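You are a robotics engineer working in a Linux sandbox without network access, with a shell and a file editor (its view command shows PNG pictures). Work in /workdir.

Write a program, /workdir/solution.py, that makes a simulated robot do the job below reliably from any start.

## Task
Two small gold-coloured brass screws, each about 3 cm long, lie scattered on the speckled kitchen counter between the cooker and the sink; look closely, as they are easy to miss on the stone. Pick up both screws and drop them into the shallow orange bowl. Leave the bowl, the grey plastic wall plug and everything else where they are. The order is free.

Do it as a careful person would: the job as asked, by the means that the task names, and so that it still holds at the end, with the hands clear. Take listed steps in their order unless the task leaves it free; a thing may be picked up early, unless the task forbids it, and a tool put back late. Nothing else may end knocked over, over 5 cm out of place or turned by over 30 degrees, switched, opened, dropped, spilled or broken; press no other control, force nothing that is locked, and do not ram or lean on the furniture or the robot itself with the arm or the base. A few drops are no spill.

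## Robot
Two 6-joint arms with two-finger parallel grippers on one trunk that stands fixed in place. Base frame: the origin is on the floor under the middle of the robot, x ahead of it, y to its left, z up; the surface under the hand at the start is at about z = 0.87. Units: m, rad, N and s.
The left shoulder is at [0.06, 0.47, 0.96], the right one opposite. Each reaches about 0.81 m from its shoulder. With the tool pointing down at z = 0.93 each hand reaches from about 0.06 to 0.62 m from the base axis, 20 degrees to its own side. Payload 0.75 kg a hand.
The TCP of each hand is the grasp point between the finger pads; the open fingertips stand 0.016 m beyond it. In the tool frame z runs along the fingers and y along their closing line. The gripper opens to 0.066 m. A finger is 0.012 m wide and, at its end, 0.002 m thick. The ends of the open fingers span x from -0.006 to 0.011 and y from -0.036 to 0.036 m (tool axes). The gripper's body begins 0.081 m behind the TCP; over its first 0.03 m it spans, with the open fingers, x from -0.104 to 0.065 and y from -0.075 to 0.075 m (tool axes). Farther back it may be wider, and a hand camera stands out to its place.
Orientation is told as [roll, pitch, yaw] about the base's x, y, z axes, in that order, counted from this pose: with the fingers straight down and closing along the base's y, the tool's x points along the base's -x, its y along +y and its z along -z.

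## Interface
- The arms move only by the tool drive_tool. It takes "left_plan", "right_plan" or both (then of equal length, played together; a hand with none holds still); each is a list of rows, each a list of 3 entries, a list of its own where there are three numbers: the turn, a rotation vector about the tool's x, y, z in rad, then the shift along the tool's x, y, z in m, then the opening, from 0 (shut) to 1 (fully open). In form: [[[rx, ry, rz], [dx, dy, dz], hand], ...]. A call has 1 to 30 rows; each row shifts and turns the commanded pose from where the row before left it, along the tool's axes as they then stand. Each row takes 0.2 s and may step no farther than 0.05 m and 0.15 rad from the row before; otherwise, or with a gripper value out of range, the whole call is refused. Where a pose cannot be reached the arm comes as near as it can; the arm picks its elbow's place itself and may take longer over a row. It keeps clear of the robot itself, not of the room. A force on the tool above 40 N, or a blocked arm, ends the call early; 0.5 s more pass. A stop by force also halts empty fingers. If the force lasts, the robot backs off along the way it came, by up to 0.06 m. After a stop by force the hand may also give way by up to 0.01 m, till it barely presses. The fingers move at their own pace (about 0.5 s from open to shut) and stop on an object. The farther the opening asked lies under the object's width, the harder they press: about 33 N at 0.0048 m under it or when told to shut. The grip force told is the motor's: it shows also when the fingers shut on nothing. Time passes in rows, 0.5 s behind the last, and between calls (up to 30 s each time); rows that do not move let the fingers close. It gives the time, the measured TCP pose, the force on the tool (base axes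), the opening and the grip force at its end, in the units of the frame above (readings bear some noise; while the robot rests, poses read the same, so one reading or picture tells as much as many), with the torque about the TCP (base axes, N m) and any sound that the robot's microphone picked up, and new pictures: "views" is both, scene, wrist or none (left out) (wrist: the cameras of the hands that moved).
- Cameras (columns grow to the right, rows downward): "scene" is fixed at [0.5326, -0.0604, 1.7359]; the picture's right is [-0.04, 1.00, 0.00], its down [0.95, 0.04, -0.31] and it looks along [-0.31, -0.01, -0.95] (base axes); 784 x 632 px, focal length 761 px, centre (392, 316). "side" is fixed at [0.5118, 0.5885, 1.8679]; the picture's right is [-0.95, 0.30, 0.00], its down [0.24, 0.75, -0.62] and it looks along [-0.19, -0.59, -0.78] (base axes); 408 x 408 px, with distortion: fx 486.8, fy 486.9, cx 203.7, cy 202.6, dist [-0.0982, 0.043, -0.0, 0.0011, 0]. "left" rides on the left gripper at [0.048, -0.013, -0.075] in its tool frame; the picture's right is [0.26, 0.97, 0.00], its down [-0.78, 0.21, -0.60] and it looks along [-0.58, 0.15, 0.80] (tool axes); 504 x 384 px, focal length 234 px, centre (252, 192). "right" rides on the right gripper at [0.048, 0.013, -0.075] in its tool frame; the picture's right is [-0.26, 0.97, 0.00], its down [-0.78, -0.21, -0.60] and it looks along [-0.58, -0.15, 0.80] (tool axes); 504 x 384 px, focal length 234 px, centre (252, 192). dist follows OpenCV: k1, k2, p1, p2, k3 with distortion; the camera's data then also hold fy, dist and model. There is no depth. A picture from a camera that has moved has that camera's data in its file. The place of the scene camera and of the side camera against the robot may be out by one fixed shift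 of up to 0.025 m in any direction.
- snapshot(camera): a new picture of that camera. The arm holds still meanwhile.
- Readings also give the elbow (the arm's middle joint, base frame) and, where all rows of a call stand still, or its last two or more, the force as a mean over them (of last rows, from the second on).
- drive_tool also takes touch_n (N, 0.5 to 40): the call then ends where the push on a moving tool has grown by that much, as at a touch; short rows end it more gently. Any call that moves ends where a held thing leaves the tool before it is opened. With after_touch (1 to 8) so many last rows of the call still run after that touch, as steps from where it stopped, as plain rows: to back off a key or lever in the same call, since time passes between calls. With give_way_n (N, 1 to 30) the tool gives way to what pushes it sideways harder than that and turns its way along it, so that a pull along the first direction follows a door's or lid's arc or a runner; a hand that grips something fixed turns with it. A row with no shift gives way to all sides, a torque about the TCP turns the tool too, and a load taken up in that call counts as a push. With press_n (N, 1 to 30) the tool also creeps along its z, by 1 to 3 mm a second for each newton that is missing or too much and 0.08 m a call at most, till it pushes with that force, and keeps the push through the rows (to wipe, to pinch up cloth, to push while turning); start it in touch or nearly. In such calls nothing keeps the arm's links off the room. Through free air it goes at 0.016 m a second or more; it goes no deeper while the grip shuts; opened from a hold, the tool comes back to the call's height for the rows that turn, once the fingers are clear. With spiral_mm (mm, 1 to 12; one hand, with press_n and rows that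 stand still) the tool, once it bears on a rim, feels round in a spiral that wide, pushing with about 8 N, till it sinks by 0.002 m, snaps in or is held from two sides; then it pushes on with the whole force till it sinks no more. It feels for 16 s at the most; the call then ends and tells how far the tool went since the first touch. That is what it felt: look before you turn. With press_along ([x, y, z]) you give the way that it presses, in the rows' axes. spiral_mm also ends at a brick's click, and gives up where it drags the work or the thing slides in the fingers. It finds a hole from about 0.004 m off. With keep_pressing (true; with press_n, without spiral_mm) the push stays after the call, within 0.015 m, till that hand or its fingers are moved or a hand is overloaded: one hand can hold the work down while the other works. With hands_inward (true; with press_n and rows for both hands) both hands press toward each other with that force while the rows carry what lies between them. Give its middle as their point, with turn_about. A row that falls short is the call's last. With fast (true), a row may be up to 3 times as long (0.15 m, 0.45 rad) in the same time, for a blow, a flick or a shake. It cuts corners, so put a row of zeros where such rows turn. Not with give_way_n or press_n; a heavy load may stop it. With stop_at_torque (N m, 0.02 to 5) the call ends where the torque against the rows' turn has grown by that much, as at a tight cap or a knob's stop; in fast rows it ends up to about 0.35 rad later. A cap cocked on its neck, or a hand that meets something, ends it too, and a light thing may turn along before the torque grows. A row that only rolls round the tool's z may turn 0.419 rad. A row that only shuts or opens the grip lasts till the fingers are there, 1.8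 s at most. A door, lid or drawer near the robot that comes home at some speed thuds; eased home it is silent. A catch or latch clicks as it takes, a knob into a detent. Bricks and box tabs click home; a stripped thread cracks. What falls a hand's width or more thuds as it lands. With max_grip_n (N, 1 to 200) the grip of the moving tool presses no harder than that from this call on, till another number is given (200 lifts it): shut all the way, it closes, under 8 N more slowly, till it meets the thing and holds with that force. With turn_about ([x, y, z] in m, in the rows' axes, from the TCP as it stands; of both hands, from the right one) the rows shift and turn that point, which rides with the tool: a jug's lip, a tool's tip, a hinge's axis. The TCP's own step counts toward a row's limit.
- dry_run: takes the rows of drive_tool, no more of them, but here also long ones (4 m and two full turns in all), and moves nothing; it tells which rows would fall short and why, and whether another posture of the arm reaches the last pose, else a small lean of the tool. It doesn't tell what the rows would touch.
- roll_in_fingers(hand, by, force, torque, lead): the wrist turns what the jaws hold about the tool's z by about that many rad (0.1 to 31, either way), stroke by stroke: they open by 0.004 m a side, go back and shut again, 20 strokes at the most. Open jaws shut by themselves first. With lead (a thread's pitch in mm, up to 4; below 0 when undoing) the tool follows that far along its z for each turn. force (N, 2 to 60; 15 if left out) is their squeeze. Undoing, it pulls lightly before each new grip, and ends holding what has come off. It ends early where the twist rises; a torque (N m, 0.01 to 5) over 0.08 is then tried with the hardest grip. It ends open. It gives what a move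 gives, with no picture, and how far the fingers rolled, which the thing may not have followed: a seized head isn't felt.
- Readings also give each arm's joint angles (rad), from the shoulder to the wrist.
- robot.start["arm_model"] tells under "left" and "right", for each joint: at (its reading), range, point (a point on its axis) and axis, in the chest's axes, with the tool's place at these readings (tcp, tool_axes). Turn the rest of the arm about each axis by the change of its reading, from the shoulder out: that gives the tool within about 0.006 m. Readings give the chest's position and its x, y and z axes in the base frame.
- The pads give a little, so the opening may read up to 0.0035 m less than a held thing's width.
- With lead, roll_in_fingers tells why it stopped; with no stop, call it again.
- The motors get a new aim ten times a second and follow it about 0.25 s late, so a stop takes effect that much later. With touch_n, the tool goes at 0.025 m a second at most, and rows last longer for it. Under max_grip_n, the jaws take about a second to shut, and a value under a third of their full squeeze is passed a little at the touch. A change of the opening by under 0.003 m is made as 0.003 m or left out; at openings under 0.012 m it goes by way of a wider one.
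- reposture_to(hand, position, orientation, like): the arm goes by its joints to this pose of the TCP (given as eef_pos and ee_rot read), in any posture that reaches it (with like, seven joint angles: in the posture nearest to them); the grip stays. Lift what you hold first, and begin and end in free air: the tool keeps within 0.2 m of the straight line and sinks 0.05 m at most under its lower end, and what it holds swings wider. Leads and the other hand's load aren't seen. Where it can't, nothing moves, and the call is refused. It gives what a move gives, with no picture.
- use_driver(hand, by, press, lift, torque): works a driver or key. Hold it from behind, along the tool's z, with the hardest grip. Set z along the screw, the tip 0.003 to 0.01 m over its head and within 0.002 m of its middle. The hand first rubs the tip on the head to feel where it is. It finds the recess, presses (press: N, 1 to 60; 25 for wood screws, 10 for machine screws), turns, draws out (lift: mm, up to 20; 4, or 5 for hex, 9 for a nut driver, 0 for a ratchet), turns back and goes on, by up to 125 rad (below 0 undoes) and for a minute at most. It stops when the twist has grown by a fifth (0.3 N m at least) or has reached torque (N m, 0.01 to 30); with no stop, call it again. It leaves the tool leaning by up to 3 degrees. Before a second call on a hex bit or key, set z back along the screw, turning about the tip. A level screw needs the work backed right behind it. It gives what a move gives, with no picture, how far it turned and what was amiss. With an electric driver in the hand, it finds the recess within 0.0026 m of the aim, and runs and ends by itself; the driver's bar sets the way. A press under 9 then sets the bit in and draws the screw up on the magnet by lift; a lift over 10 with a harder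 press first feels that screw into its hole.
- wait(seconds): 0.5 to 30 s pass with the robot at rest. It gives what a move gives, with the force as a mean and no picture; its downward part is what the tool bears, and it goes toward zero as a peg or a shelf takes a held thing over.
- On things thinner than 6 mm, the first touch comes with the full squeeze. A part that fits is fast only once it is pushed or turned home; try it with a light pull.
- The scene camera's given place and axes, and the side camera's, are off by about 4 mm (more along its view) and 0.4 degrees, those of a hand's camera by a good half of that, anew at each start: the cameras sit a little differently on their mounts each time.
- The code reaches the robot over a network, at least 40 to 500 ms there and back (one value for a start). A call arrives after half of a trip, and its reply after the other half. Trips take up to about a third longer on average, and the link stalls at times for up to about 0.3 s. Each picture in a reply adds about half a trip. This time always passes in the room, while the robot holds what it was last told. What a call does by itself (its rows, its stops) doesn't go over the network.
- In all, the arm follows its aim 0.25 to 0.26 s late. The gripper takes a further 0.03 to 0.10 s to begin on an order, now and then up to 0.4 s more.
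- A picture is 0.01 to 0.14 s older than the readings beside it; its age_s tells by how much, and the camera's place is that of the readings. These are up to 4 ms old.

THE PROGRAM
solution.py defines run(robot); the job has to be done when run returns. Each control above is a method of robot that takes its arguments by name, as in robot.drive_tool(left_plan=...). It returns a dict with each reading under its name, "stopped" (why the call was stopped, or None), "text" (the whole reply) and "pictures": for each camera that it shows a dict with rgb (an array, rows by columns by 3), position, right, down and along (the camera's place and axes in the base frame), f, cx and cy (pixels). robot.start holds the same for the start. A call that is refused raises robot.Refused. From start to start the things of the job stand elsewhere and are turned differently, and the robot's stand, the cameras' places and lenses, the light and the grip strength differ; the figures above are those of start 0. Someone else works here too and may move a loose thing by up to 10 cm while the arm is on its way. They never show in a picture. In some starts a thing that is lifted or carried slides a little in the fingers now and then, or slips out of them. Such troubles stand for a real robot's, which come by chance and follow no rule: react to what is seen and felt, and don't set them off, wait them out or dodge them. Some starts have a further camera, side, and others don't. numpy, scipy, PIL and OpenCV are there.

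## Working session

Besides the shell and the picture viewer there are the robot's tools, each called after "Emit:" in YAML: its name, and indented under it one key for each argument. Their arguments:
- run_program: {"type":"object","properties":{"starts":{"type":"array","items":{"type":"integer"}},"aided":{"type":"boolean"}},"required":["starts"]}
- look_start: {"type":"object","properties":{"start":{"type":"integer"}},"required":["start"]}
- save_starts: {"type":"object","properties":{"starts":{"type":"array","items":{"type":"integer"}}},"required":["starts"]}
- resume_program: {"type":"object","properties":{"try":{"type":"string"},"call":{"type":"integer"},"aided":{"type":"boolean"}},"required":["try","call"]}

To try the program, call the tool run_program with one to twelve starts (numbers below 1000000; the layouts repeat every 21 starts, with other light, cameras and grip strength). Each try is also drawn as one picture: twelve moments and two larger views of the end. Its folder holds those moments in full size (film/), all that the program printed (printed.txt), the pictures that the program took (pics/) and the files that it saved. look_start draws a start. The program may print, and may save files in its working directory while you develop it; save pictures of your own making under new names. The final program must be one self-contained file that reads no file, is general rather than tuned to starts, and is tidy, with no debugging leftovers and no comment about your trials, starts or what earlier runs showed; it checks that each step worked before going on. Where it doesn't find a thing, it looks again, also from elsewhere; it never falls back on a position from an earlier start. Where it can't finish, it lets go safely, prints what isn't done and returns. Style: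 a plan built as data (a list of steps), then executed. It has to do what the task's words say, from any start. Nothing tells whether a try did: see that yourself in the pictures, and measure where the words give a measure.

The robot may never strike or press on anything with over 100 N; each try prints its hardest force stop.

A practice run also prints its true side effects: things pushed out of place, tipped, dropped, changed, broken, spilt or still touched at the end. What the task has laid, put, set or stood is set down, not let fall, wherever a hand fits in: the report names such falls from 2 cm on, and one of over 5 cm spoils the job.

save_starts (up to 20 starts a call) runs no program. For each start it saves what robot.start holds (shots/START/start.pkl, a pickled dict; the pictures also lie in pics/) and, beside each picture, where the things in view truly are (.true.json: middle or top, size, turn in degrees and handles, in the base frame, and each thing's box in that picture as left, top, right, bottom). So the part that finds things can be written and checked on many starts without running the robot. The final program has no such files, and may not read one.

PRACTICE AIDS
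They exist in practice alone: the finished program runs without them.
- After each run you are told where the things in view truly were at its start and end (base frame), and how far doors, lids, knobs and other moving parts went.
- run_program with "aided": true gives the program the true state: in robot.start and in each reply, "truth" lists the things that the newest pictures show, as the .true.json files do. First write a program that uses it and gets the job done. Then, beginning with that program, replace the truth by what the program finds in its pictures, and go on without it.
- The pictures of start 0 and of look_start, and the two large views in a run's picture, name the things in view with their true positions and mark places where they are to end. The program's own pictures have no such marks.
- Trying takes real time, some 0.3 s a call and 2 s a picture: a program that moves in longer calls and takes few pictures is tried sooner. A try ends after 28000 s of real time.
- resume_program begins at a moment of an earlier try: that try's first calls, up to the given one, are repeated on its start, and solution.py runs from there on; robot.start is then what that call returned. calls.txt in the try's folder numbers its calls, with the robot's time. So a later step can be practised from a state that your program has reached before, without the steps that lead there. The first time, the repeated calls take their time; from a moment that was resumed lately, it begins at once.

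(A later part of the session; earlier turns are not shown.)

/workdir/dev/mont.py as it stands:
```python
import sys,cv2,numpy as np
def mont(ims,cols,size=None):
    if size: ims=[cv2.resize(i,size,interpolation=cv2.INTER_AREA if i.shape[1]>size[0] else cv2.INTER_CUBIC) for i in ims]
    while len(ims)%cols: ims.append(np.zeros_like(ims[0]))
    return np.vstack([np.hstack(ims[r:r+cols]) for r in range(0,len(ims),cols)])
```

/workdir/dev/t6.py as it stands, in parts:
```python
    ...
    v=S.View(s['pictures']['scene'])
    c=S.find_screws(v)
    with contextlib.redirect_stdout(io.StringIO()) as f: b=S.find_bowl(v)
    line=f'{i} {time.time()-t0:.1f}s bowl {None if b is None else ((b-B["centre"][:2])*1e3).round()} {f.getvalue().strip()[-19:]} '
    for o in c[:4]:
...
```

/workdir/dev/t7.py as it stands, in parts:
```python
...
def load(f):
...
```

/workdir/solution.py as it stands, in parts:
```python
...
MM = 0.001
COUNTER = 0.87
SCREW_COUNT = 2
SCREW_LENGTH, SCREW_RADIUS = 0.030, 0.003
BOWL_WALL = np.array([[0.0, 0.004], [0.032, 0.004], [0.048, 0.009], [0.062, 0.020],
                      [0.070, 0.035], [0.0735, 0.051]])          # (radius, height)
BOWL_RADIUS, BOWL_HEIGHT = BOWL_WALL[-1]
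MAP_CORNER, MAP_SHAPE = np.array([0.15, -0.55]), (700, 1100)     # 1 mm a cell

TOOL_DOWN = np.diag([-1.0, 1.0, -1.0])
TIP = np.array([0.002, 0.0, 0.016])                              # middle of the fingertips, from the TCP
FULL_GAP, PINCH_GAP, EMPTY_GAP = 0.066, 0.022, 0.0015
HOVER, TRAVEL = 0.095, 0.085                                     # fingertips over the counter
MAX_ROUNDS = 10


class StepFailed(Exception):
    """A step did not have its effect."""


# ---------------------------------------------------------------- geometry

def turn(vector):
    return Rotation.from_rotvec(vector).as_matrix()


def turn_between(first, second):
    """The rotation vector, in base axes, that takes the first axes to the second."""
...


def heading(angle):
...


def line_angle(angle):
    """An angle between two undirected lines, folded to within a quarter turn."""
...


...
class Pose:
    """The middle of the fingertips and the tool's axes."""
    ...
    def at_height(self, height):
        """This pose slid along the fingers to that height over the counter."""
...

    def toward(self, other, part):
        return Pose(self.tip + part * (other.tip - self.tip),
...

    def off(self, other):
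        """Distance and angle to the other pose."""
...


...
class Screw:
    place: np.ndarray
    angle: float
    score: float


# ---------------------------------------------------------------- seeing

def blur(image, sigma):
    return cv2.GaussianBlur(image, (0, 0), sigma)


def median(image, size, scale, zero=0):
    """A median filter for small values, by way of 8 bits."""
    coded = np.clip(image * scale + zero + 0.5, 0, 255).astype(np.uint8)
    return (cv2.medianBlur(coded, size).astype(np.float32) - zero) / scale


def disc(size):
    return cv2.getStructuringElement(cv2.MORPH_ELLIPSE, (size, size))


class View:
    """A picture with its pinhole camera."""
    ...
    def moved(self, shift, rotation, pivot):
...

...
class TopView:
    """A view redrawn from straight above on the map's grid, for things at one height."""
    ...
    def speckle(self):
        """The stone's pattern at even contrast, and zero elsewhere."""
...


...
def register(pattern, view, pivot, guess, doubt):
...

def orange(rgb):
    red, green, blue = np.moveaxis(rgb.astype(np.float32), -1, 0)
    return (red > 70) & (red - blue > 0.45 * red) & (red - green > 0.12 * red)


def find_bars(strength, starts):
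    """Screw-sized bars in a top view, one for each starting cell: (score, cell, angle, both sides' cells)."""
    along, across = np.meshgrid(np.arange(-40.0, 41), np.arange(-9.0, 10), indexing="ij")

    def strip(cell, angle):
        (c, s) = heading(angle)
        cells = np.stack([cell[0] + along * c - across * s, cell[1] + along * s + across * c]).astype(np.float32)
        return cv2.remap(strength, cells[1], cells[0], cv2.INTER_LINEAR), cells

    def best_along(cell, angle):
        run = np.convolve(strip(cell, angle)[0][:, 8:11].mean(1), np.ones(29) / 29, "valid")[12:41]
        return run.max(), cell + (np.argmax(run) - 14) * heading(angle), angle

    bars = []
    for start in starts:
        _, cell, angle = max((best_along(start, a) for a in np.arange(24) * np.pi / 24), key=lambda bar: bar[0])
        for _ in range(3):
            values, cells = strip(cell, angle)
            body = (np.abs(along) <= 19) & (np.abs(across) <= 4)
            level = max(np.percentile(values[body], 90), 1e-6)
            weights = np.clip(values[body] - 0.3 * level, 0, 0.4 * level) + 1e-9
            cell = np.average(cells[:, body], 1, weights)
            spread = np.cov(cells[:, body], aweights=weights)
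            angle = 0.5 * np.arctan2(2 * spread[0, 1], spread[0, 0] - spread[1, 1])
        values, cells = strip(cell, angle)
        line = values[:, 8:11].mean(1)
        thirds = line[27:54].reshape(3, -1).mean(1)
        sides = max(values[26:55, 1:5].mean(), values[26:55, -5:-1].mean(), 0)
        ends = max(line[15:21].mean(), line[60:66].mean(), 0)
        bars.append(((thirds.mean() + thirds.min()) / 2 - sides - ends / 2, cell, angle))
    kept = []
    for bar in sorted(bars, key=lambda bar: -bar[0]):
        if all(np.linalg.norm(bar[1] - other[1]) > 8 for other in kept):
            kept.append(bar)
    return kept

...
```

View /workdir/dev/m0.png

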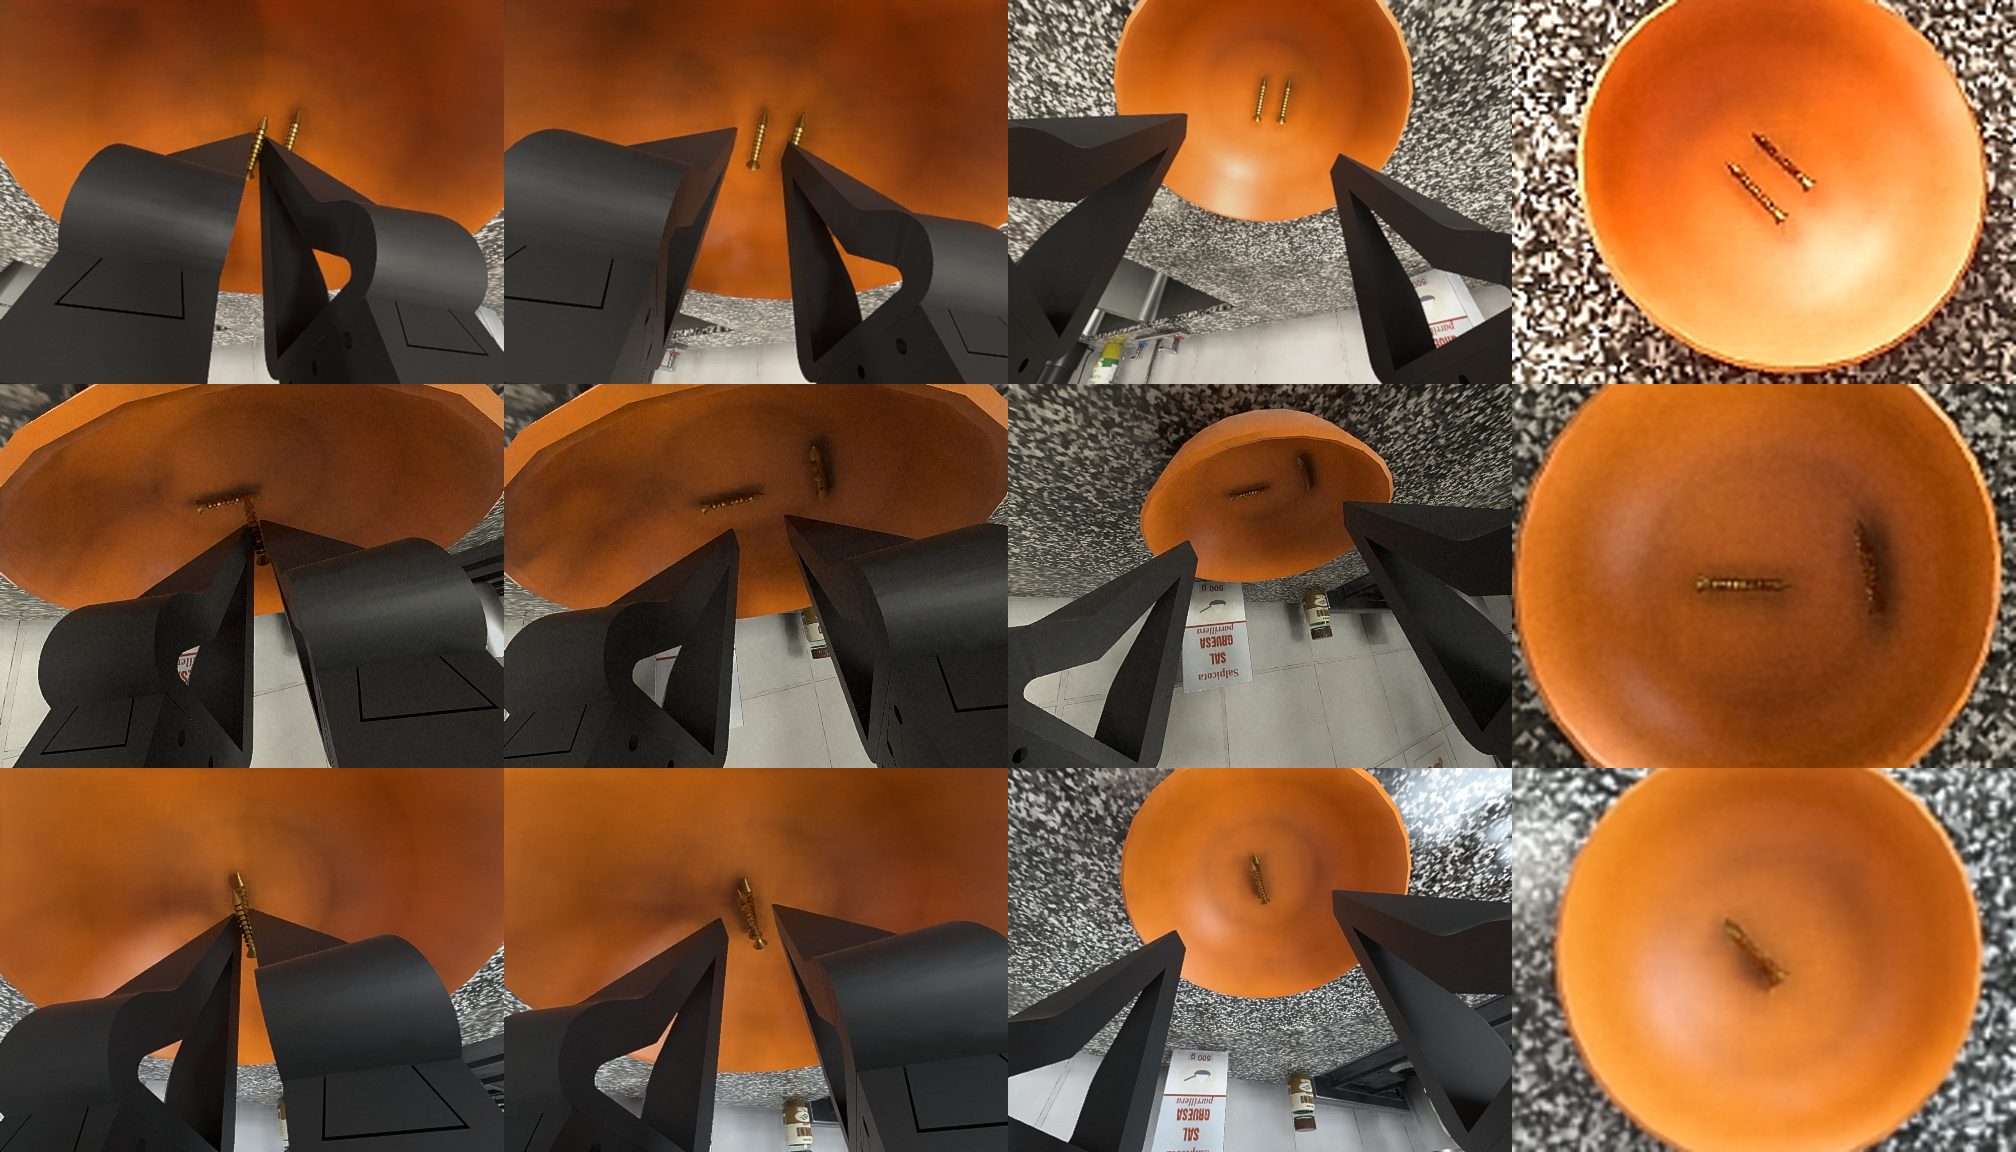

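```bash
cd /workdir; cp solution.py dev/v1.py; python3 - <<'E'
s=open('dev/v1.py').read()
head=s[:s.index('def orange(rgb):')]
head=head.replace('''BOWL_WALL = np.array([[0.0, 0.004], [0.032, 0.004], [0.048, 0.009], [0.062, 0.020],
                      [0.070, 0.035], [0.0735, 0.051]])          # (radius, height)
BOWL_RADIUS, BOWL_HEIGHT = BOWL_WALL[-1]
''','''BOWL_WALL = np.array([[0.0, 0.005], [0.032, 0.005], [0.048, 0.009], [0.062, 0.020],
                      [0.070, 0.035], [0.0735, 0.051]])          # (radius, height)
BOWL_FLOOR, BOWL_RADIUS = BOWL_WALL[0, 1], BOWL_WALL[-1, 0]
''').replace('''FULL_GAP, PINCH_GAP, EMPTY_GAP = 0.066, 0.022, 0.0015
HOVER, TRAVEL = 0.095, 0.085                                     # fingertips over the counter
MAX_ROUNDS = 10
''','''FULL_GAP, RELEASE_GAP, EMPTY_GAP = 0.066, 0.016, 0.0015
PINCH_WAYS = [(0.022, 0.0), (0.016, 0.005), (0.016, -0.005)]     # (gap, shift along the screw), tried in turn
TRAVEL = 0.095                                                   # fingertips over the counter, clear of the rim
SLACK = 0.02                                                     # a rising hand trails its aim by about this much
TOO_COSTLY = 60                                                  # a pose that costs more is out of reach or blocked
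FAINT, CLEAR = 0.05, 0.09                                        # how well a screw stands out
MAX_ROUNDS = 14
''').replace('''    def toward(self, other, part):''','''    def raised(self, by):
        return Pose(self.tip + (0, 0, by), self.axes)

    def toward(self, other, part):''')
tail='''def orange(rgb):
    red, green, blue = np.moveaxis(rgb.astype(np.float32), -1, 0)
    return ((red > 50) & (red - blue > 0.45 * red) & (red - green > 0.12 * red)).astype(np.uint8)


def beyond_bowl(view, pixels, middles):
    """How far the rays of these pixels pass outside a bowl standing at each of the middles."""
    return np.min([np.linalg.norm(view.places(pixels, height) - middles[..., None, :], axis=-1) - radius
                   for radius, height in BOWL_WALL[2:]], 0)


def find_bowl(view):
    """The bowl's middle, from the part of its outline that shows, or None."""
    mask = cv2.morphologyEx(orange(view.rgb), cv2.MORPH_OPEN, disc(3))
    _, labels, stats, _ = cv2.connectedComponentsWithStats(mask)
    vivid = view.rgb[..., 0].astype(int) - view.rgb[..., 2] > 90
    counts = np.bincount(labels[vivid & (mask > 0)], minlength=len(stats))
    mask = ((counts > 60) & (counts > 0.3 * stats[:, cv2.CC_STAT_AREA]))[labels].astype(np.uint8)
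    outlines = cv2.findContours(mask, cv2.RETR_EXTERNAL, cv2.CHAIN_APPROX_NONE)[0]
    if not outlines:
        return None
    pixels = np.vstack(outlines)[:, 0].astype(float)
    pixels = pixels[::max(1, len(pixels) // 300)]
    rim = view.places(pixels, BOWL_WALL[-1, 1])
    biggest = view.places(max(outlines, key=cv2.contourArea)[:, 0], BOWL_WALL[-1, 1])
    grid = np.median(biggest, 0) + np.mgrid[-0.1:0.1:0.004, -0.1:0.1:0.004].reshape(2, -1).T
    misses = beyond_bowl(view, pixels, grid)
    middle = grid[np.argmax((np.abs(misses) < 0.004).sum(1) - (misses > 0.007).sum(1))]
    fitting = pixels[np.abs(beyond_bowl(view, pixels, middle)) < 0.005]
    if len(fitting) < 20:
        return None
    middle = least_squares(lambda trial: beyond_bowl(view, fitting, trial) / MM, middle, loss="soft_l1", x_scale=MM).x
    spokes = rim[np.abs(beyond_bowl(view, pixels, middle)) < 0.004] - middle
    sectors = len(np.unique(np.arctan2(spokes[:, 1], spokes[:, 0]) // np.radians(10)))
    print(f"      DEV bowl {middle.round(4)} sectors {sectors} out {(beyond_bowl(view, pixels, middle) > 0.007).mean():.2f}")
    return middle if sectors >= 14 else None


def fit_bar(strength, start):
    """The screw-sized bar through this cell of a top view: its middle cell, its angle, and how well it stands out."""
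    along, across = np.mgrid[-40.0:41, -9.0:10]
    body = (np.abs(along) <= 19) & (np.abs(across) <= 4)

    def strip(cell, angle):
        cos, sin = heading(angle)
        cells = np.float32([cell[0] + along * cos - across * sin, cell[1] + along * sin + across * cos])
        return cv2.remap(strength, cells[1], cells[0], cv2.INTER_LINEAR), cells

    def best_along(angle):
        means = np.convolve(strip(start, angle)[0][12:69, 8:11].mean(1), np.ones(29) / 29, "valid")
        return means.max(), start + (np.argmax(means) - 14) * heading(angle), angle

    _, cell, angle = max(map(best_along, np.arange(24) * np.pi / 24), key=lambda bar: bar[0])
    for _ in range(3):
        values, cells = strip(cell, angle)
        level = max(np.percentile(values[body], 90), 1e-6)
        weights = np.clip(values[body] - 0.3 * level, 0, 0.4 * level) + 1e-9
        cell = np.average(cells[:, body], 1, weights)
        spread = np.cov(cells[:, body], aweights=weights, bias=True)
        angle = 0.5 * np.arctan2(2 * spread[0, 1], spread[0, 0] - spread[1, 1])
    values = strip(cell, angle)[0]
    line = values[:, 8:11].mean(1)
    thirds = line[27:54].reshape(3, -1).mean(1)
    sides = max(values[26:55, 1:5].mean(), values[26:55, -5:-1].mean(), 0)
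    ends = max(line[15:21].mean(), line[60:66].mean(), 0)
    return cell, angle, float((thirds.mean() + thirds.min()) / 2 - sides / 2 - ends / 2)


def find_bars(top, strength, allowed):
    """The screw-sized bars of a top view, clearest first."""
    strength = strength.astype(np.float32)
    soft = blur(strength, 1.5) * allowed
    peaks = (soft == cv2.dilate(soft, disc(9))) & (soft > 0.8 * FAINT)
    bars = [fit_bar(strength, start) for start in np.argwhere(peaks)[np.argsort(-soft[peaks])][:40]]
    screws = []
    for cell, angle, score in sorted(bars, key=lambda bar: -bar[2]):
        screw = Screw(top.corner + cell * MM, angle, score)
        if score > FAINT and not any(screw.same_as(other) for other in screws):
            screws.append(screw)
    return screws


def screws_on_counter(view, bowl):
    """Short bars that are yellower than the stone round them."""
    top = TopView(view, SCREW_RADIUS)
    stone = top.stone()
    if stone.sum() < 400:
        return []
    soft = blur(top.rgb, 0.8)
    counter = cv2.morphologyEx(stone.astype(np.uint8), cv2.MORPH_CLOSE, disc(31))
    counter[cv2.dilate(cv2.erode(orange(soft), disc(11)), disc(17)) > 0] = 0
    grey, yellow = soft.mean(2), soft[..., :2].mean(2) - soft[..., 2]
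    bands = np.array_split(np.argsort(grey[stone]), 12)
    yellow -= np.interp(grey, *([np.median(values[band]) for band in bands] for values in (grey[stone], yellow[stone])))
    yellow *= counter
    gold = (yellow - median(yellow, 21, 1.5, 64)) / (blur(grey, 8) + 30) * counter
    screws = find_bars(top, gold, cv2.erode(counter, disc(9)))
    return [screw for screw in screws
            if beyond_bowl(view, view.pixels(screw.point[None]), bowl)[0] > 0.002]


def screws_in_bowl(view, bowl):
    """Short bars that are darker than the bowl's floor."""
    top = TopView(view, BOWL_FLOOR + SCREW_RADIUS)
    cells = np.moveaxis(np.indices(top.seen.shape), 0, -1)
    floor = cv2.morphologyEx(orange(top.rgb) * top.seen, cv2.MORPH_CLOSE, disc(17))
    floor = cv2.erode(floor, disc(7)) * (np.linalg.norm(top.corner + cells * MM - bowl, axis=-1) < 0.058)
    red = blur(top.rgb[..., 0], 0.8)
    dark = (1 - red / (median(red, 21, 1) + 1)) * floor
    print("      DEV in bowl", [(s.place.round(3).tolist(), round(s.score, 3)) for s in find_bars(top, dark, floor)])
    return [screw for screw in find_bars(top, dark, floor) if screw.score > CLEAR]


# ---------------------------------------------------------------- moving

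def hand_outline(gap):
    """Points on the outside of the hand, in tool axes from the fingertips' middle."""
    fingers = [(x * (0.006 + 0.35 * back), y * (gap / 2 + 0.002 + min(0.5 * back, 0.027)), -back)
               for back in np.arange(0, 0.075, 0.01) for x in (-1, 0, 1) for y in (-1, 1)]
    rail = product((-0.025, 0.025), np.linspace(-0.075, 0.075, 7), (-0.086,))
    camera = product((0.045, 0.065), (-0.025, 0, 0.025), (-0.084,))
    bracket = product((-0.104, -0.08, -0.055), (-0.028, 0, 0.028), (-0.1,))
    return np.array([*fingers, *rail, *camera, *bracket])


def bowl_clearance(tips, axes, gap, bowl):
    """For each of many poses, the least distance between the hand and the bowl's wall."""
    points = tips[:, None] + hand_outline(gap) @ axes.transpose(0, 2, 1)
    section = np.stack([np.linalg.norm(points[..., :2] - bowl, axis=-1), points[..., 2] - COUNTER], -1)
    least = np.inf
    for start, edge in zip(BOWL_WALL[1:], np.diff(BOWL_WALL[1:], axis=0)):
        part = np.clip((section - start) @ edge / (edge @ edge), 0, 1)
        least = np.minimum(least, np.linalg.norm(section - start - part[..., None] * edge, axis=-1).min(1))
    return least


def over(value, limit, scale):
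    """A cost that begins where the value passes the limit."""
    return (np.maximum(value - limit, 0) / scale) ** 2


def under(value, limit, scale):
    return over(-value, -limit, scale)


class Arm:
    """One arm: what it was told, what it reads, and how far the truth lies from the reading."""

    def __init__(self, robot, side):
        self.robot, self.side = robot, side
        model = robot.start["arm_model"][side]
        shoulder, elbow, wrist = (np.array(model["point"][joint]) for joint in (1, 3, 5))
        self.shoulder = shoulder + robot.start["chest position"]
        self.stretch = np.linalg.norm(elbow - shoulder) + np.linalg.norm(wrist - elbow)
        self.hand_length = np.linalg.norm(model["tcp"] - wrist) + TIP[2]
        self.rest = Pose(np.array([0.30, self.shoulder[1], COUNTER + 0.26]), TOOL_DOWN)
        self.error, self.located = np.zeros(6), False
        self.note(robot.start)
        self.aim, self.gap = self.read, self.width

    def note(self, reply):
        axes = Rotation.from_euler("xyz", reply[self.side + "_ee_rot"]).as_matrix() @ TOOL_DOWN
        self.read = Pose(reply[self.side + "_eef_pos"] + axes @ TIP, axes)
        self.width = reply[self.side + "_width"]
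        self.pictures = reply["pictures"]

    @property
    def pose(self):
        return Pose(self.read.tip + self.error[:3], turn(self.error[3:]) @ self.read.axes)

    @property
    def lag(self):
        return self.read.tip - self.aim.tip

    @property
    def holding(self):
        return self.gap == 0 and self.width > EMPTY_GAP

    def as_read(self, pose):
        return Pose(pose.tip - self.error[:3], turn(-self.error[3:]) @ pose.axes)

    def move(self, *goals, speed, gap=None, views="none"):
        """Go through poses given in the map's frame."""
        self.drive([self.as_read(goal) for goal in goals], speed, gap, views)

    def nudge(self, goal, speed, views="none"):
        """Go to a nearby pose, leading the hand by as much as it now trails its aim."""
        goal = self.as_read(goal)
        self.drive([Pose(goal.tip - self.lag, self.aim.axes @ self.read.axes.T @ goal.axes)], speed, None, views)

    def rise(self, height, speed=0.1, views="none"):
        """Take up the joints' slack straight upward, then draw back along the fingers."""
        if self.pose.height < height:
            self.move(self.pose.raised(SLACK), self.pose.at_height(height).raised(SLACK), speed=speed, views=views)

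    def grip(self, gap, views="none"):
        self.drive([self.aim] * 3, 1.0, gap, views)

    def drive(self, aims, speed, gap=None, views="none"):
        """Go through aims given as the arm reads them, in rows short enough for the speed."""
        self.gap = self.gap if gap is None else gap
        path = [self.aim]
        for aim in aims:
            start = path[-1]
            distance, angle = start.off(aim)
            count = int(max(distance / (0.2 * speed), angle / 0.1)) + 1
            path += [start.toward(aim, (k + 1) / count) for k in range(count)]
        path.append(path[-1])
        while len(path) > 1:
            part, path = path[:31], path[30:]
            rows = [[(a.axes.T @ turn_between(a.axes, b.axes)).tolist(),
                     (a.axes.T @ (b.tip - b.axes @ TIP - a.tip + a.axes @ TIP)).tolist(),
                     min(self.gap / FULL_GAP, 1.0)] for a, b in zip(part, part[1:])]
            reply = self.robot.drive_tool(**{self.side + "_plan": rows}, views=views if len(path) < 2 else "none")
            self.note(reply)
            self.aim = part[-1]
            print(f"      DEV t{reply['time']} {self.side} at {self.pose.tip.round(4)} lag {(self.lag * 1e3).round(1)} {np.degrees(turn_between(self.aim.axes, self.read.axes)).round(1)} F {reply[self.side + '_wrist_force']} w {self.width} {reply['stopped']} {reply['text'].split('chest axes')[1].splitlines()[1:]}")
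            if reply["stopped"]:
                passed = [a.toward(b, k / 8) for a, b in zip(part, part[1:]) for k in range(9)]
                self.aim = min(passed, key=lambda pose: np.dot(pose.off(self.read), (1, 0.1)))
                raise StepFailed(f"the {self.side} arm was stopped: {reply['stopped']}")

    def picture(self, camera):
        if camera not in self.pictures:
            self.pictures.update(self.robot.snapshot(camera=camera)["pictures"])
        return View(self.pictures[camera])

    def locate(self, pattern):
        """Match the hand camera's picture to the map, and give its view in the map's frame."""
        view = self.picture(self.side)
        doubt = np.repeat((0.004, 0.02) if self.located else (0.03, 0.08), 3)
        error = register(pattern, view, self.read.tip, self.error, doubt)
        if error is not None:
            self.error, self.located = error, True
        return view.moved(self.error[:3], turn(self.error[3:]), self.read.tip)

    def strain(self, tips, axes):
        """For each of many poses, a cost that rises as the arm nears its full stretch."""
        wrists = tips - self.error[:3] - self.hand_length * axes[:, :, 2] @ turn(self.error[3:])
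        reach = np.linalg.norm(wrists - self.shoulder, axis=1)
        return over(reach, self.stretch - 0.045, 0.012) + over(reach, self.stretch - 0.015, 0.001)

    def outward(self, place):
        x, y = place - self.shoulder[:2]
        return np.arctan2(y, x)

    def postures(self, place, yaws, pitches, rolls):
        """Tool axes for each yaw with each lean along and across the fingers' faces, and what each costs."""
        angles = np.array(list(product(yaws, np.radians(pitches), np.radians(rolls))))
        twist = (angles[:, 0] - self.outward(place) + np.pi) % (2 * np.pi) - np.pi
        angles[:, 0] = self.outward(place) + twist
        cost = (twist / 2) ** 2 + over(np.abs(twist), 2.2, 0.1) + over(np.abs(angles[:, 0]), 2.7, 0.05)
        cost += (angles[:, 1] / 0.4) ** 2 + (angles[:, 2] / 0.14) ** 2
        return Rotation.from_euler("ZYX", angles).as_matrix() @ TOOL_DOWN, cost

    def plan_look(self, place, height):
        """A pose from which the hand camera looks down on the place."""
        axes, cost = self.postures(place, [self.outward(place)], np.arange(-40, 1, 4), [0])
        tips = np.append(place, COUNTER) - height * axes[:, :, 2] / -axes[:, 2:, 2]
        return cheapest(tips, axes, cost + self.strain(tips, axes))

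    def plan_pinch(self, screw, gap, bowl):
        """A pose with the fingertips either side of the screw."""
        axes, cost = self.postures(screw.place, (screw.angle, screw.angle + np.pi),
                                   np.arange(-40, 41, 4), np.arange(-30, 31, 2))
        tips = np.tile(screw.point, (len(axes), 1))
        cost += self.strain(tips, axes) + 0.3 * self.strain(tips - TRAVEL * axes[:, :, 2], axes)
        clearance = bowl_clearance(tips - (0, 0, SCREW_RADIUS), axes, gap, bowl)
        return cheapest(tips, axes, cost + under(clearance, 0.014, 0.004) + under(clearance, 0.005, 0.0004))

    def plan_drop(self, bowl, lying):
        """A pose that holds a screw just over the bowl's floor, beside those lying there."""
        outward = self.outward(bowl)
        axes, posture_cost = self.postures(bowl, [outward], np.arange(-54, 1, 2), [0])
        options = []
        for short, aside, fall in product((0, 0.01, 0.02, 0.03), (-0.019, -0.011, 0.011, 0.019),
                                          np.arange(0.01, 0.046, 0.005)):
            place = bowl - short * heading(outward) + aside * heading(outward + np.pi / 2)
            tips = np.tile(np.append(place, COUNTER + BOWL_FLOOR + fall), (len(axes), 1))
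            tips[:, 2] += SCREW_LENGTH / 2 * np.abs(axes[:, 2, 0])
            clearance = bowl_clearance(tips, axes, RELEASE_GAP, bowl)
            cost = posture_cost / 2 + (np.hypot(short, aside) / 0.025) ** 2 + over(fall, 0.01, 0.006)
            cost += self.strain(tips, axes) + under(clearance, 0.012, 0.004) + under(clearance, 0.005, 0.0004)
            cost += sum(under(screw.distance_to(place), 0.02, 0.008) for screw in lying)
            options.append(cheapest(tips, axes, cost))
        return min(options, key=lambda option: option[1])


def cheapest(tips, axes, costs):
    best = np.argmin(costs)
    return Pose(tips[best], axes[best]), costs[best]


# ---------------------------------------------------------------- the job

class Job:
    """What is known of the counter, and the steps. Each step checks its effect or raises StepFailed."""

    def __init__(self, robot):
        self.robot = robot
        self.arms = [Arm(robot, side) for side in ("left", "right")]
        self.arm = self.arms[0]
        self.pattern = self.bowl = self.screw = self.pinch_pose = self.drop_pose = None
        self.loose, self.lying, self.missed = [], [], []
        self.gap, self.shift = PINCH_WAYS[0]
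        self.lifted = self.in_bowl = 0

    @property
    def done(self):
        return self.in_bowl >= SCREW_COUNT and all(screw.score < CLEAR for screw in self.loose)

    def misses_at(self, screw):
        return sum(np.linalg.norm(screw.place - place) < 0.02 for place in self.missed)

    def cost(self, arm, screw):
        return max(arm.plan_pinch(screw, PINCH_WAYS[-1][0], self.bowl)[1], 0) + arm.plan_drop(self.bowl, [])[1]

    def worth_fetching(self, screws):
        tries = [screw for screw in screws if self.misses_at(screw) < (5 if screw.score > CLEAR else 1)]
        return [screw for screw in tries if min(self.cost(arm, screw) for arm in self.arms) < TOO_COSTLY]

    def count_bowl(self, view):
        self.lying = screws_in_bowl(view, self.bowl)
        self.in_bowl = max(self.in_bowl, min(len(self.lying), self.lifted))

    def look(self):
        """Locate the working hand, follow the bowl if it shows, and give the hand camera's view."""
        view = self.arm.locate(self.pattern)
        for source in (self.arm.picture("scene"), view):
            bowl = find_bowl(source)
            if bowl is not None:
                self.bowl = bowl
                return view, True
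        return view, False

    def clear_view(self):
        for arm in self.arms:
            if arm.pose.off(arm.rest)[0] > 0.05:
                arm.rise(TRAVEL)
                arm.move(arm.rest, speed=0.18, gap=FULL_GAP)
            if arm.pose.off(arm.rest)[0] > 0.08:
                raise StepFailed(f"the {arm.side} hand does not get to its resting place")

    def survey(self):
        view = View(self.robot.snapshot(camera="scene")["pictures"]["scene"])
        self.pattern, self.bowl, self.loose = TopView(view).speckle(), find_bowl(view), []
        if self.bowl is not None:
            self.count_bowl(view)
            print("      DEV screws", [(s.place.round(3).tolist(), round(s.score, 3)) for s in screws_on_counter(view, self.bowl)])
            self.loose = self.worth_fetching(screws_on_counter(view, self.bowl))

    def search(self):
        """Look over the counter with the hand cameras, until the bowl and a screw are found."""
        for self.arm in self.arms:
            arm = self.arm
            side = np.sign(arm.shoulder[1])
            places = [np.array([x, side * y]) for x, y in SEARCH_PLACES]
            for place in places if self.bowl is None else [self.bowl] + places:
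                pose, cost = arm.plan_look(place, 0.15)
                if cost > TOO_COSTLY:
                    continue
                arm.move(pose, speed=0.18, gap=FULL_GAP, views="both")
                view, _ = self.look()
                if self.bowl is not None:
                    self.count_bowl(view)
                    self.loose = self.worth_fetching([screw for screw in screws_on_counter(view, self.bowl)
                                                      if screw.score > CLEAR])
                    if self.loose or self.done:
                        return self.clear_view()
            self.clear_view()
        raise NothingFound("no further screw is in sight and reach" if self.bowl is not None else "the bowl is not in sight")

    def choose(self):
        self.screw = min(self.loose, key=lambda screw: (self.misses_at(screw), -screw.score))
        self.arm = min(self.arms, key=lambda arm: self.cost(arm, self.screw))
        self.gap, self.shift = PINCH_WAYS[self.misses_at(self.screw) % len(PINCH_WAYS)]
        self.missed.append(self.screw.place)

    def spot_screw(self, within):
        view, _ = self.look()
        found = screws_on_counter(view, self.bowl)
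        print("      DEV screws", [(s.place.round(4).tolist(), round(np.degrees(s.angle)), round(s.score, 3)) for s in found])
        found = [s for s in found if s.score > CLEAR and np.linalg.norm(s.place - self.screw.place) < within]
        if not found:
            raise StepFailed("the screw is not where it was")
        self.screw = min(found, key=lambda screw: np.linalg.norm(screw.place - self.screw.place))

    def hover(self):
        for looks in range(5):
            self.pinch_pose, cost = self.arm.plan_pinch(self.screw, self.gap, self.bowl)
            print("      DEV cost", round(cost, 2), np.degrees(Rotation.from_matrix(self.pinch_pose.axes @ TOOL_DOWN).as_euler("ZYX")).round())
            if cost > TOO_COSTLY:
                raise StepFailed("the fingers cannot get at the screw")
            above = self.pinch_pose.at_height(TRAVEL)
            distance, angle = self.arm.pose.off(above)
            if looks and distance < 0.035 and angle < 0.3:
                return
            self.arm.move(above, speed=0.18, gap=FULL_GAP, views="both")
            self.spot_screw(0.04)
        raise StepFailed("the hand does not get over the screw")

    def follow_screw(self):
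        """Aim the pinch at the screw as it lies now, and tell how far the hand is off: along, across, in angle."""
        self.spot_screw(0.012)
        axes = turn([0, 0, self.screw.twist_from(self.pinch_pose)]) @ self.pinch_pose.axes
        self.pinch_pose = Pose(self.screw.point + np.append(self.shift * heading(self.screw.angle), 0), axes)
        if bowl_clearance(self.pinch_pose.at_height(0).tip[None], axes[None], self.gap, self.bowl)[0] < 0.003:
            raise StepFailed("the bowl is in the fingers' way")
        landing = self.arm.pose.at_height(SCREW_RADIUS)
        along, across, _ = (self.pinch_pose.tip - landing.tip) @ landing.axes
        print(f"      DEV miss {along * 1e3:.1f} {across * 1e3:.1f} {np.degrees(self.screw.twist_from(landing)):.1f} h {self.arm.pose.height * 1e3:.1f}")
        return np.abs([along, across, self.screw.twist_from(landing)])

    def line_up(self):
        arm = self.arm
        arm.move(self.pinch_pose.at_height(0.04), speed=0.1, gap=self.gap, views="both")
        miss = self.follow_screw()
        for height in (0.022, 0.018, 0.016, 0.014):
            arm.nudge(self.pinch_pose.at_height(height), speed=0.05, views="both")
            miss = self.follow_screw()
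            if np.all(miss < (0.003, 0.002, 0.08)):
                return
        if np.any(miss > (0.005, 0.004, 0.2)):
            raise StepFailed("the fingers do not line up with the screw")

    def touch_down(self):
        """Go down in short steps until the hand no longer follows."""
        arm = self.arm
        lowest = -(hand_outline(self.gap) @ self.pinch_pose.axes[2]).min()
        arm.nudge(self.pinch_pose.at_height(lowest + 0.004), speed=0.03)
        free_lag = arm.lag[2]
        for _ in range(7):
            arm.drive([arm.aim.raised(-0.003)], speed=0.02)
            if arm.lag[2] > free_lag + 0.002 and arm.pose.height < lowest + 0.005:
                break
            if arm.lag[2] > free_lag + 0.008:
                raise StepFailed("a finger has landed on something")
        else:
            raise StepFailed("the fingers do not meet the counter")
        if np.any(self.follow_screw() > (0.007, self.gap / 2 - 0.003, 0.35)):
            raise StepFailed("the screw is not between the fingers")

    def pinch(self):
        self.arm.grip(0.0)
        if not self.arm.holding:
            raise StepFailed("the fingers closed on nothing")

    def check_hold(self):
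        if not self.arm.holding:
            raise StepFailed("the screw has left the fingers")

    def lift(self):
        self.arm.rise(0.02, speed=0.06, views="both")
        self.check_hold()
        self.lifted += 1
        self.missed.pop()

    def carry(self):
        """Rise on the way to the bowl, and follow the bowl until the hand is over it."""
        arm = self.arm
        self.look()
        route = []
        if arm.pose.height < TRAVEL - SLACK:
            up = arm.pose.at_height(TRAVEL)
            way = self.bowl - up.tip[:2]
            free = max(1 - (BOWL_RADIUS + 0.07) / np.linalg.norm(way), 0)
            route = [arm.pose.raised(SLACK), Pose(up.tip + np.append(free * way, 0.01), up.axes)]
        for _ in range(4):
            self.drop_pose, cost = arm.plan_drop(self.bowl, self.lying)
            print("      DEV drop", round(cost, 2), self.drop_pose.tip.round(3), np.degrees(Rotation.from_matrix(self.drop_pose.axes @ TOOL_DOWN).as_euler("ZYX")).round())
            if cost > TOO_COSTLY:
                raise StepFailed("the hand cannot reach into the bowl")
            expected = self.bowl
            arm.move(*route, self.drop_pose.at_height(TRAVEL), speed=0.12, views="both")
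            self.check_hold()
            view, seen = self.look()
            if not seen:
                raise StepFailed("the bowl is not under the hand")
            if np.linalg.norm(self.bowl - expected) < 0.006:
                return
            self.count_bowl(view)
            route = []
        raise StepFailed("the hand does not get over the bowl")

    def lower(self):
        arm, expected = self.arm, self.bowl
        arm.move(self.drop_pose.at_height(self.drop_pose.height + 0.014), speed=0.08)
        arm.nudge(self.drop_pose, speed=0.05, views="both")
        self.check_hold()
        view, _ = self.look()
        column, row = view.pixels(arm.pose.tip).astype(int)
        orange_round_tips = orange(view.rgb[max(row - 60, 0):row, max(column - 60, 0):column + 60]).mean()
        if np.linalg.norm(self.bowl - expected) > 0.02 or orange_round_tips < 0.3:
            raise StepFailed("the bowl is no longer under the hand")
        if arm.pose.off(self.drop_pose)[0] > 0.018:
            raise StepFailed("the hand does not get down into the bowl")

    def release(self):
        arm, before = self.arm, self.in_bowl
        arm.grip(RELEASE_GAP)
        arm.rise(TRAVEL)
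        arm.grip(FULL_GAP, views="both")
        self.count_bowl(self.look()[0])
        if not self.lying:
            raise StepFailed("the screw does not show in the bowl")
        self.in_bowl = max(self.in_bowl, before + 1)

    def put_back(self):
        """Lay a screw that cannot be delivered on a free spot near where it was taken."""
        arm = self.arm
        away = self.pinch_pose.tip[:2] - self.bowl
        place = self.bowl + away * max(1, (BOWL_RADIUS + 0.04) / np.linalg.norm(away))
        spot = Pose(np.append(place, COUNTER + 0.003), self.pinch_pose.axes)
        arm.rise(TRAVEL)
        arm.move(spot.at_height(TRAVEL), spot, speed=0.08)
        arm.grip(RELEASE_GAP)


LOOK = [("move the hands out of the view", Job.clear_view),
        ("look over the counter", Job.survey)]
SEARCH = [("look again with the hand cameras", Job.search)]
PICK = [("choose a screw and a hand", Job.choose),
        ("hover over the screw", Job.hover),
        ("line the fingers up with it", Job.line_up),
        ("touch the counter", Job.touch_down),
        ("pinch the screw", Job.pinch),
        ("lift it", Job.lift)]
DROP = [("carry it over the bowl", Job.carry),
        ("lower it into the bowl", Job.lower),
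        ("let it go", Job.release)]
PUT_BACK = [("lay the screw back on the counter", Job.put_back)]


def next_plan(job, failures):
    """The steps that lead on from the present state."""
    if job.arm.holding:
        return (DROP if failures % 3 else PUT_BACK) + LOOK
    if failures or job.pattern is None:
        return LOOK
    return PICK + DROP + LOOK if job.loose else SEARCH


def run(robot):
    job = Job(robot)
    failures, trouble = 0, "too many tries failed"
    for _ in range(MAX_ROUNDS):
        try:
            for name, step in next_plan(job, failures):
                print(name)
                step(job)
            failures = 0
            if job.done:
                print("Done: both screws are in the bowl.")
                return
        except NothingFound as failure:
            trouble = failure
            break
        except (StepFailed, robot.Refused) as failure:
            print(f"  that failed: {failure}")
            failures += 1
    for name, step in (PUT_BACK if job.arm.holding else []) + LOOK[:1]:
        try:
            step(job)
        except (StepFailed, robot.Refused) as failure:
            print(f"Could not {name}: {failure}")
    print(f"Not done: {job.in_bowl} of {SCREW_COUNT} screws are known to be in the bowl; {trouble}.")
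'''
head=head.replace('''    angle: float
    score: float
''','''    angle: float
    score: float

    @property
    def point(self):
        return np.append(self.place, COUNTER + SCREW_RADIUS)

    def distance_to(self, place):
        along = np.clip((place - self.place) @ heading(self.angle), -SCREW_LENGTH / 2, SCREW_LENGTH / 2)
        return np.linalg.norm(place - self.place - along * heading(self.angle))

    def same_as(self, other):
        return other.distance_to(self.place) < 0.004

    def twist_from(self, pose):
        """The turn about the vertical that brings the fingers' faces in line with the screw."""
        return line_angle(self.angle - np.arctan2(pose.axes[1, 0], pose.axes[0, 0]))
''').replace('''    """A step did not have its effect."""
''','''    """A step did not have its effect."""


class NothingFound(Exception):
    """No camera shows anything more to work on."""
''').replace("MAX_ROUNDS = 14\n","SEARCH_PLACES = [(0.31, 0.26), (0.42, 0.26), (0.53, 0.2), (0.5, 0.05), (0.4, 0.05), (0.3, 0.07)]\nMAX_ROUNDS = 24\n")
open('dev/main.py','w').write(head+tail)
E
cp dev/main.py solution.py
sed -i 's/    c=S.find_screws(v)//; s/    with contextlib.redirect_stdout(io.StringIO()) as f: b=S.find_bowl(v)/    with contextlib.redirect_stdout(io.StringIO()) as f: b=S.find_bowl(v); c=S.screws_on_counter(v,b); assert not S.screws_in_bowl(v,b)/; s/ {f.getvalue().strip()\[-19:\]} / {f.getvalue().split("in bowl")[1].strip()} /' dev/t6.py
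python3 dev/t6.py | cut -c1-150
cat > dev/t8.py <<'E'
import sys,pickle,time; sys.path.insert(0,'.')
import solution as S, numpy as np
class R: start=pickle.load(open('shots/0/start.pkl','rb'))
a=S.Arm(R,'left')
ang=lambda p: np.degrees(S.Rotation.from_matrix(p.axes@S.TOOL_DOWN).as_euler("ZYX")).round()
for d in np.arange(0.45,0.82,0.03):
    b=a.shoulder[:2]+d*S.heading(-0.7); t=time.time()
    p,c=a.plan_drop(b,[]); print(round(d,2),round(c,1),((p.tip-np.append(b,.87))*1e3).round(),ang(p),round(time.time()-t,2))
for r in (0.115,0.1,0.09,0.08,0.07):
  b=np.array([0.48,0.1]); line=str(r)
  for dirn in (np.pi,np.pi/2,-np.pi/2,0):
    for rel in (0,np.pi/4,np.pi/2):
        p,c=a.plan_pinch(S.Screw(b+r*S.heading(dirn),dirn+rel,1),0.016,b); line+=f' | {c:.0f} {ang(p)[1:]}'
  print(line)
for d in np.arange(0.55,0.75,0.03):
  line=str(round(d,2))
  for rel in (0,np.pi/4,np.pi/2):
        p,c=a.plan_pinch(S.Screw(a.shoulder[:2]+d*S.heading(-0.7),-0.7+rel,1),0.022,np.array([0.5,.4])); line+=f' | {c:.0f} {ang(p)[1:]}'
  print(line)
for x,y in S.SEARCH_PLACES:
    p,c=a.plan_look(np.array([x,y]),0.15); print(x,y,round(c,1),p.tip.round(2),ang(p))
E
python3 dev/t8.py
```

```text
0 0.5s bowl [-12.   1.] [] | T 0.213 -13,2 a-0 | T 0.212 -13,3 a0 
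1 0.5s bowl [10. -2.] [] | T 0.122 10,1 a1 | T 0.119 9,1 a-1 
2 0.5s bowl [ -4. -17.] [] | T 0.233 -5,-17 a0 | T 0.187 -4,-17 a-0 
3 0.5s bowl [-2. 15.] [] | T 0.276 -2,16 a-0 | T 0.243 -1,16 a0 
4 0.5s bowl [-15.  15.] [] | T 0.193 -16,15 a-1 | T 0.100 -13,14 a-1 | F 0.074 [0.8  0.19]| F 0.068 [ 0.3  -0.43]
5 0.5s bowl [-6. -7.] [] | F 0.186 [ 0.25 -0.51]| T 0.186 -6,-5 a-0 | T 0.168 -7,-6 a0 | F 0.115 [ 0.25 -0.06]
6 0.5s bowl [10. -8.] [] | T 0.173 11,-5 a-0 | T 0.119 11,-8 a-1 
7 0.5s bowl [  3. -19.] [] | T 0.218 4,-19 a-0 | T 0.173 4,-17 a-0 | F 0.076 [0.77 0.26]| F 0.076 [0.77 0.3 ]
8 0.5s bowl [ -9. -16.] [] | T 0.220 -8,-14 a0 | T 0.195 -7,-15 a0 | F 0.091 [0.75 0.22]| F 0.075 [0.75 0.25]
9 0.5s bowl [5. 2.] [] | T 0.288 6,1 a0 | T 0.216 8,4 a-1 
10 0.5s bowl [ 3. -7.] [] | T 0.239 1,-6 a-0 | T 0.188 2,-6 a0 | F 0.060 [0.77 0.18]| F 0.057 [ 0.26 -0.01]
11 0.4s bowl [-3.  8.] [] | T 0.161 -3,8 a1 | T 0.141 -2,9 a0 | F 0.090 [0.75 0.24]| F 0.051 [0.76 0.04]
12 0.5s bowl [ 12. -15.] [] | T 0.298 14,-16 a-0 | T 0.272 15,-16 a-1 
13 0.5s bowl [-18.  -9.] [] | T 0.230 -15,-8 a1 | T 0.209 -17,-7 a1 | F 0.060 [0.8  0.26]
14 0.6s bowl [-19.  -2.] [] | T 0.198 -15,-3 a-2 | T 0.143 -17,3 a1 | F 0.077 [0.74 0.17]| F 0.064 [0.74 0.21]
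15 0.5s bowl [16. -8.] [] | T 0.205 16,-6 a-0 | T 0.201 17,-8 a-0 
16 0.5s bowl [15.  8.] [] | T 0.264 13,9 a0 | T 0.196 13,8 a1 | F 0.061 [ 0.28 -0.46]| F 0.055 [ 0.28 -0.16]
17 0.5s bowl [-8. -4.] [] | T 0.193 -7,-3 a-1 | T 0.161 -8,-2 a0 
18 0.4s bowl [11.  3.] [] | T 0.182 12,4 a-1 | T 0.140 11,4 a1 
19 0.4s bowl [-7. 10.] [] | T 0.213 -10,9 a-0 | T 0.210 -7,9 a0 
20 0.5s bowl [ 7. -7.] [] | T 0.157 7,-5 a1 | T 0.148 6,-4 a-0 | F 0.067 [ 0.26 -0.12]| F 0.066 [0.78 0.23]
21 0.4s bowl [ 11. -12.] [] | T 0.211 12,-13 a0 | T 0.210 11,-12 a0 
22 0.4s bowl [  8. -10.] [] | F 0.222 [0.81 0.28]| T 0.205 8,-9 a-0 | T 0.200 8,-9 a0 
23 0.4s bowl [  9. -10.] [] | T 0.221 9,-10 a0 | T 0.167 9,-11 a-1 
24 0.4s bowl [ 7. -4.] [] | T 0.282 6,-5 a0 | T 0.268 6,-4 a1 
25 0.4s bowl [15. -0.] [] | T 0.179 16,-1 a-1 | T 0.125 17,1 a1 
26 0.4s bowl [  8. -21.] [] | T 0.166 12,-22 a1 | T 0.160 12,-20 a-0 
27 0.4s bowl [-12.   5.] [] | T 0.158 -13,10 a-1 | T 0.084 -12,6 a-1 
28 0.5s bowl [-11. -11.] [] | T 0.162 -10,-9 a0 | F 0.096 [0.75 0.27]| T 0.069 -10,-13 a-0 | F 0.065 [0.77 0.28]
29 0.5s bowl [-14.  -4.] [] | T 0.203 -13,-2 a1 | T 0.186 -11,-2 a1 | F 0.087 [0.77 0.28]| F 0.080 [0.74 0.24]
30 0.5s bowl [3. 0.] [] | T 0.297 5,0 a0 | T 0.171 7,1 a-0 | F 0.102 [0.77 0.23]
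31 0.5s bowl [-11.   0.] [] | T 0.213 -12,1 a-1 | T 0.145 -10,1 a2 | F 0.123 [0.42 0.02]| F 0.086 [0.76 0.22]
32 0.5s bowl [  2. -21.] [] | T 0.163 3,-21 a-1 | T 0.144 -0,-24 a0 
33 0.5s bowl [-15.   2.] [] | T 0.283 -13,3 a-1 | T 0.214 -12,4 a-0 | F 0.112 [0.75 0.23]| F 0.075 [0.25 0.18]
34 0.4s bowl [-13.  -0.] [] | T 0.254 -9,-1 a0 | T 0.233 -12,-0 a0 | F 0.062 [0.81 0.05]
35 0.5s bowl [13.  9.] [] | T 0.206 14,10 a-2 | T 0.188 13,13 a-1 
36 0.4s bowl [3. 9.] [] | T 0.206 1,7 a-1 | T 0.174 2,8 a0 | F 0.107 [0.77 0.19]| F 0.076 [0.79 0.23]
37 0.5s bowl [10.  1.] [] | T 0.234 9,1 a-1 | T 0.162 7,-0 a1 
38 0.4s bowl [12. 11.] [] | T 0.216 13,12 a-1 | T 0.197 13,12 a-0 | T 0.117 -14,-6 a-35 
39 0.5s bowl [-3.  8.] [] | T 0.177 -4,10 a-2 | T 0.160 -3,10 a1 
0.45 0.2 [-7. -8. 15.] [-40.   0.   0.] 0.08
0.48 0.2 [-7. -8. 15.] [-40.   0.   0.] 0.08
0.51 0.2 [-7. -8. 15.] [-40.   0.   0.] 0.08
0.54 0.2 [-7. -8. 15.] [-40.   0.   0.] 0.08
0.57 0.3 [-7. -8. 17.] [-40.  -8.   0.] 0.08
0.6 0.4 [-7. -8. 19.] [-40. -16.   0.] 0.08
0.63 0.7 [-7. -8. 21.] [-40. -24.   0.] 0.07
0.66 1.6 [-7. -8. 22.] [-40. -30.   0.] 0.08
0.69 4.3 [ 7.  8. 29.] [-40. -38.   0.] 0.08
0.72 8.2 [-22.   4.  26.] [-40. -48.  -0.] 0.07
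0.75 9.2 [-8. 21. 32.] [-40. -52.   0.] 0.07
0.78 20.2 [-22.   4.  32.] [-40. -54.   0.] 0.07
0.81 400.0 [-16.  28.  32.] [-40. -54.  -0.] 0.07
0.115 | 0 [0. 0.] | 1 [16.  0.] | 1 [0. 6.] | 0 [0. 0.] | 1 [-16.   0.] | 1 [ 0. -6.] | 9 [-16.  14.] | 14 [-20.   8.] | 5 [-40.   2.] | 12 [-16. -16.] | 18 [ -4. -20.] | 10 [-40.   2.]
0.1 | 0 [-4.  0.] | 3 [28.  4.] | 5 [ 0. 16.] | 0 [-4.  0.] | 2 [-28.  -4.] | 5 [  0. -16.] | 12 [-24.  18.] | 22 [-20.  20.] | 15 [-40.  10.] | 12 [-24. -18.] | 16 [  8. -22.] | 24 [ 0. 24.]
0.09 | 1 [-16.   0.] | 4 [40.  4.] | 13 [-8. 24.] | 1 [-16.   0.] | 4 [-40.  -4.] | 13 [  8. -24.] | 27 [-16.  28.] | 35 [-32.   2.] | 32 [-20. -12.] | 27 [-16. -28.] | 26 [-12. -16.] | 32 [-20.  12.]
0.08 | 2 [-28.  -0.] | 10 [40. 12.] | 35 [-40.   2.] | 2 [-28.  -0.] | 9 [-40. -12.] | 35 [-40.  -2.] | 38 [ 4. 24.] | 32 [-32. -12.] | 24 [  0. -30.] | 63 [  4. -30.] | 35 [-32. -12.] | 24 [ 0. 30.]
0.07 | 4 [-40.   0.] | 13 [-32.   6.] | 9 [-4. -8.] | 4 [-40.   0.] | 21 [-40.  14.] | 9 [-4.  8.] | 37 [ 8. 26.] | 12 [-32.   6.] | 17 [  0. -16.] | 41 [-12. -12.] | 32 [ 40. -20.] | 18 [ 0. 16.]
0.55 | 0 [-8.  0.] | 0 [-8. -0.] | 1 [ 0. -6.]
0.58 | 0 [-12.   0.] | 1 [-16.   0.] | 2 [  0. -10.]
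0.61 | 1 [-16.   0.] | 1 [-20.  -4.] | 5 [  0. -16.]
0.64 | 1 [-24.   0.] | 2 [-28.  -6.] | 9 [  0. -22.]
0.67 | 2 [-32.  -0.] | 4 [-40.  -6.] | 15 [  0. -28.]
0.7 | 3 [-40.   0.] | 8 [-40. -14.] | 120 [ 0. 30.]
0.73 | 44 [-40.   0.] | 15 [-40. -22.] | 1639 [ -0. -30.]
0.31 0.26 0.0 [0.31 0.26 1.02] [-40.   0.   0.]
0.42 0.26 0.0 [0.42 0.26 1.02] [-30.   0.   0.]
0.53 0.2 0.1 [0.51 0.21 1.02] [-30.  -8.   0.]
0.5 0.05 0.8 [0.46 0.09 1.02] [-44. -20.   0.]
0.4 0.05 0.1 [0.39 0.07 1.02] [-51.  -8.   0.]
0.3 0.07 0.0 [0.3  0.07 1.02] [-59.   0.   0.]
```

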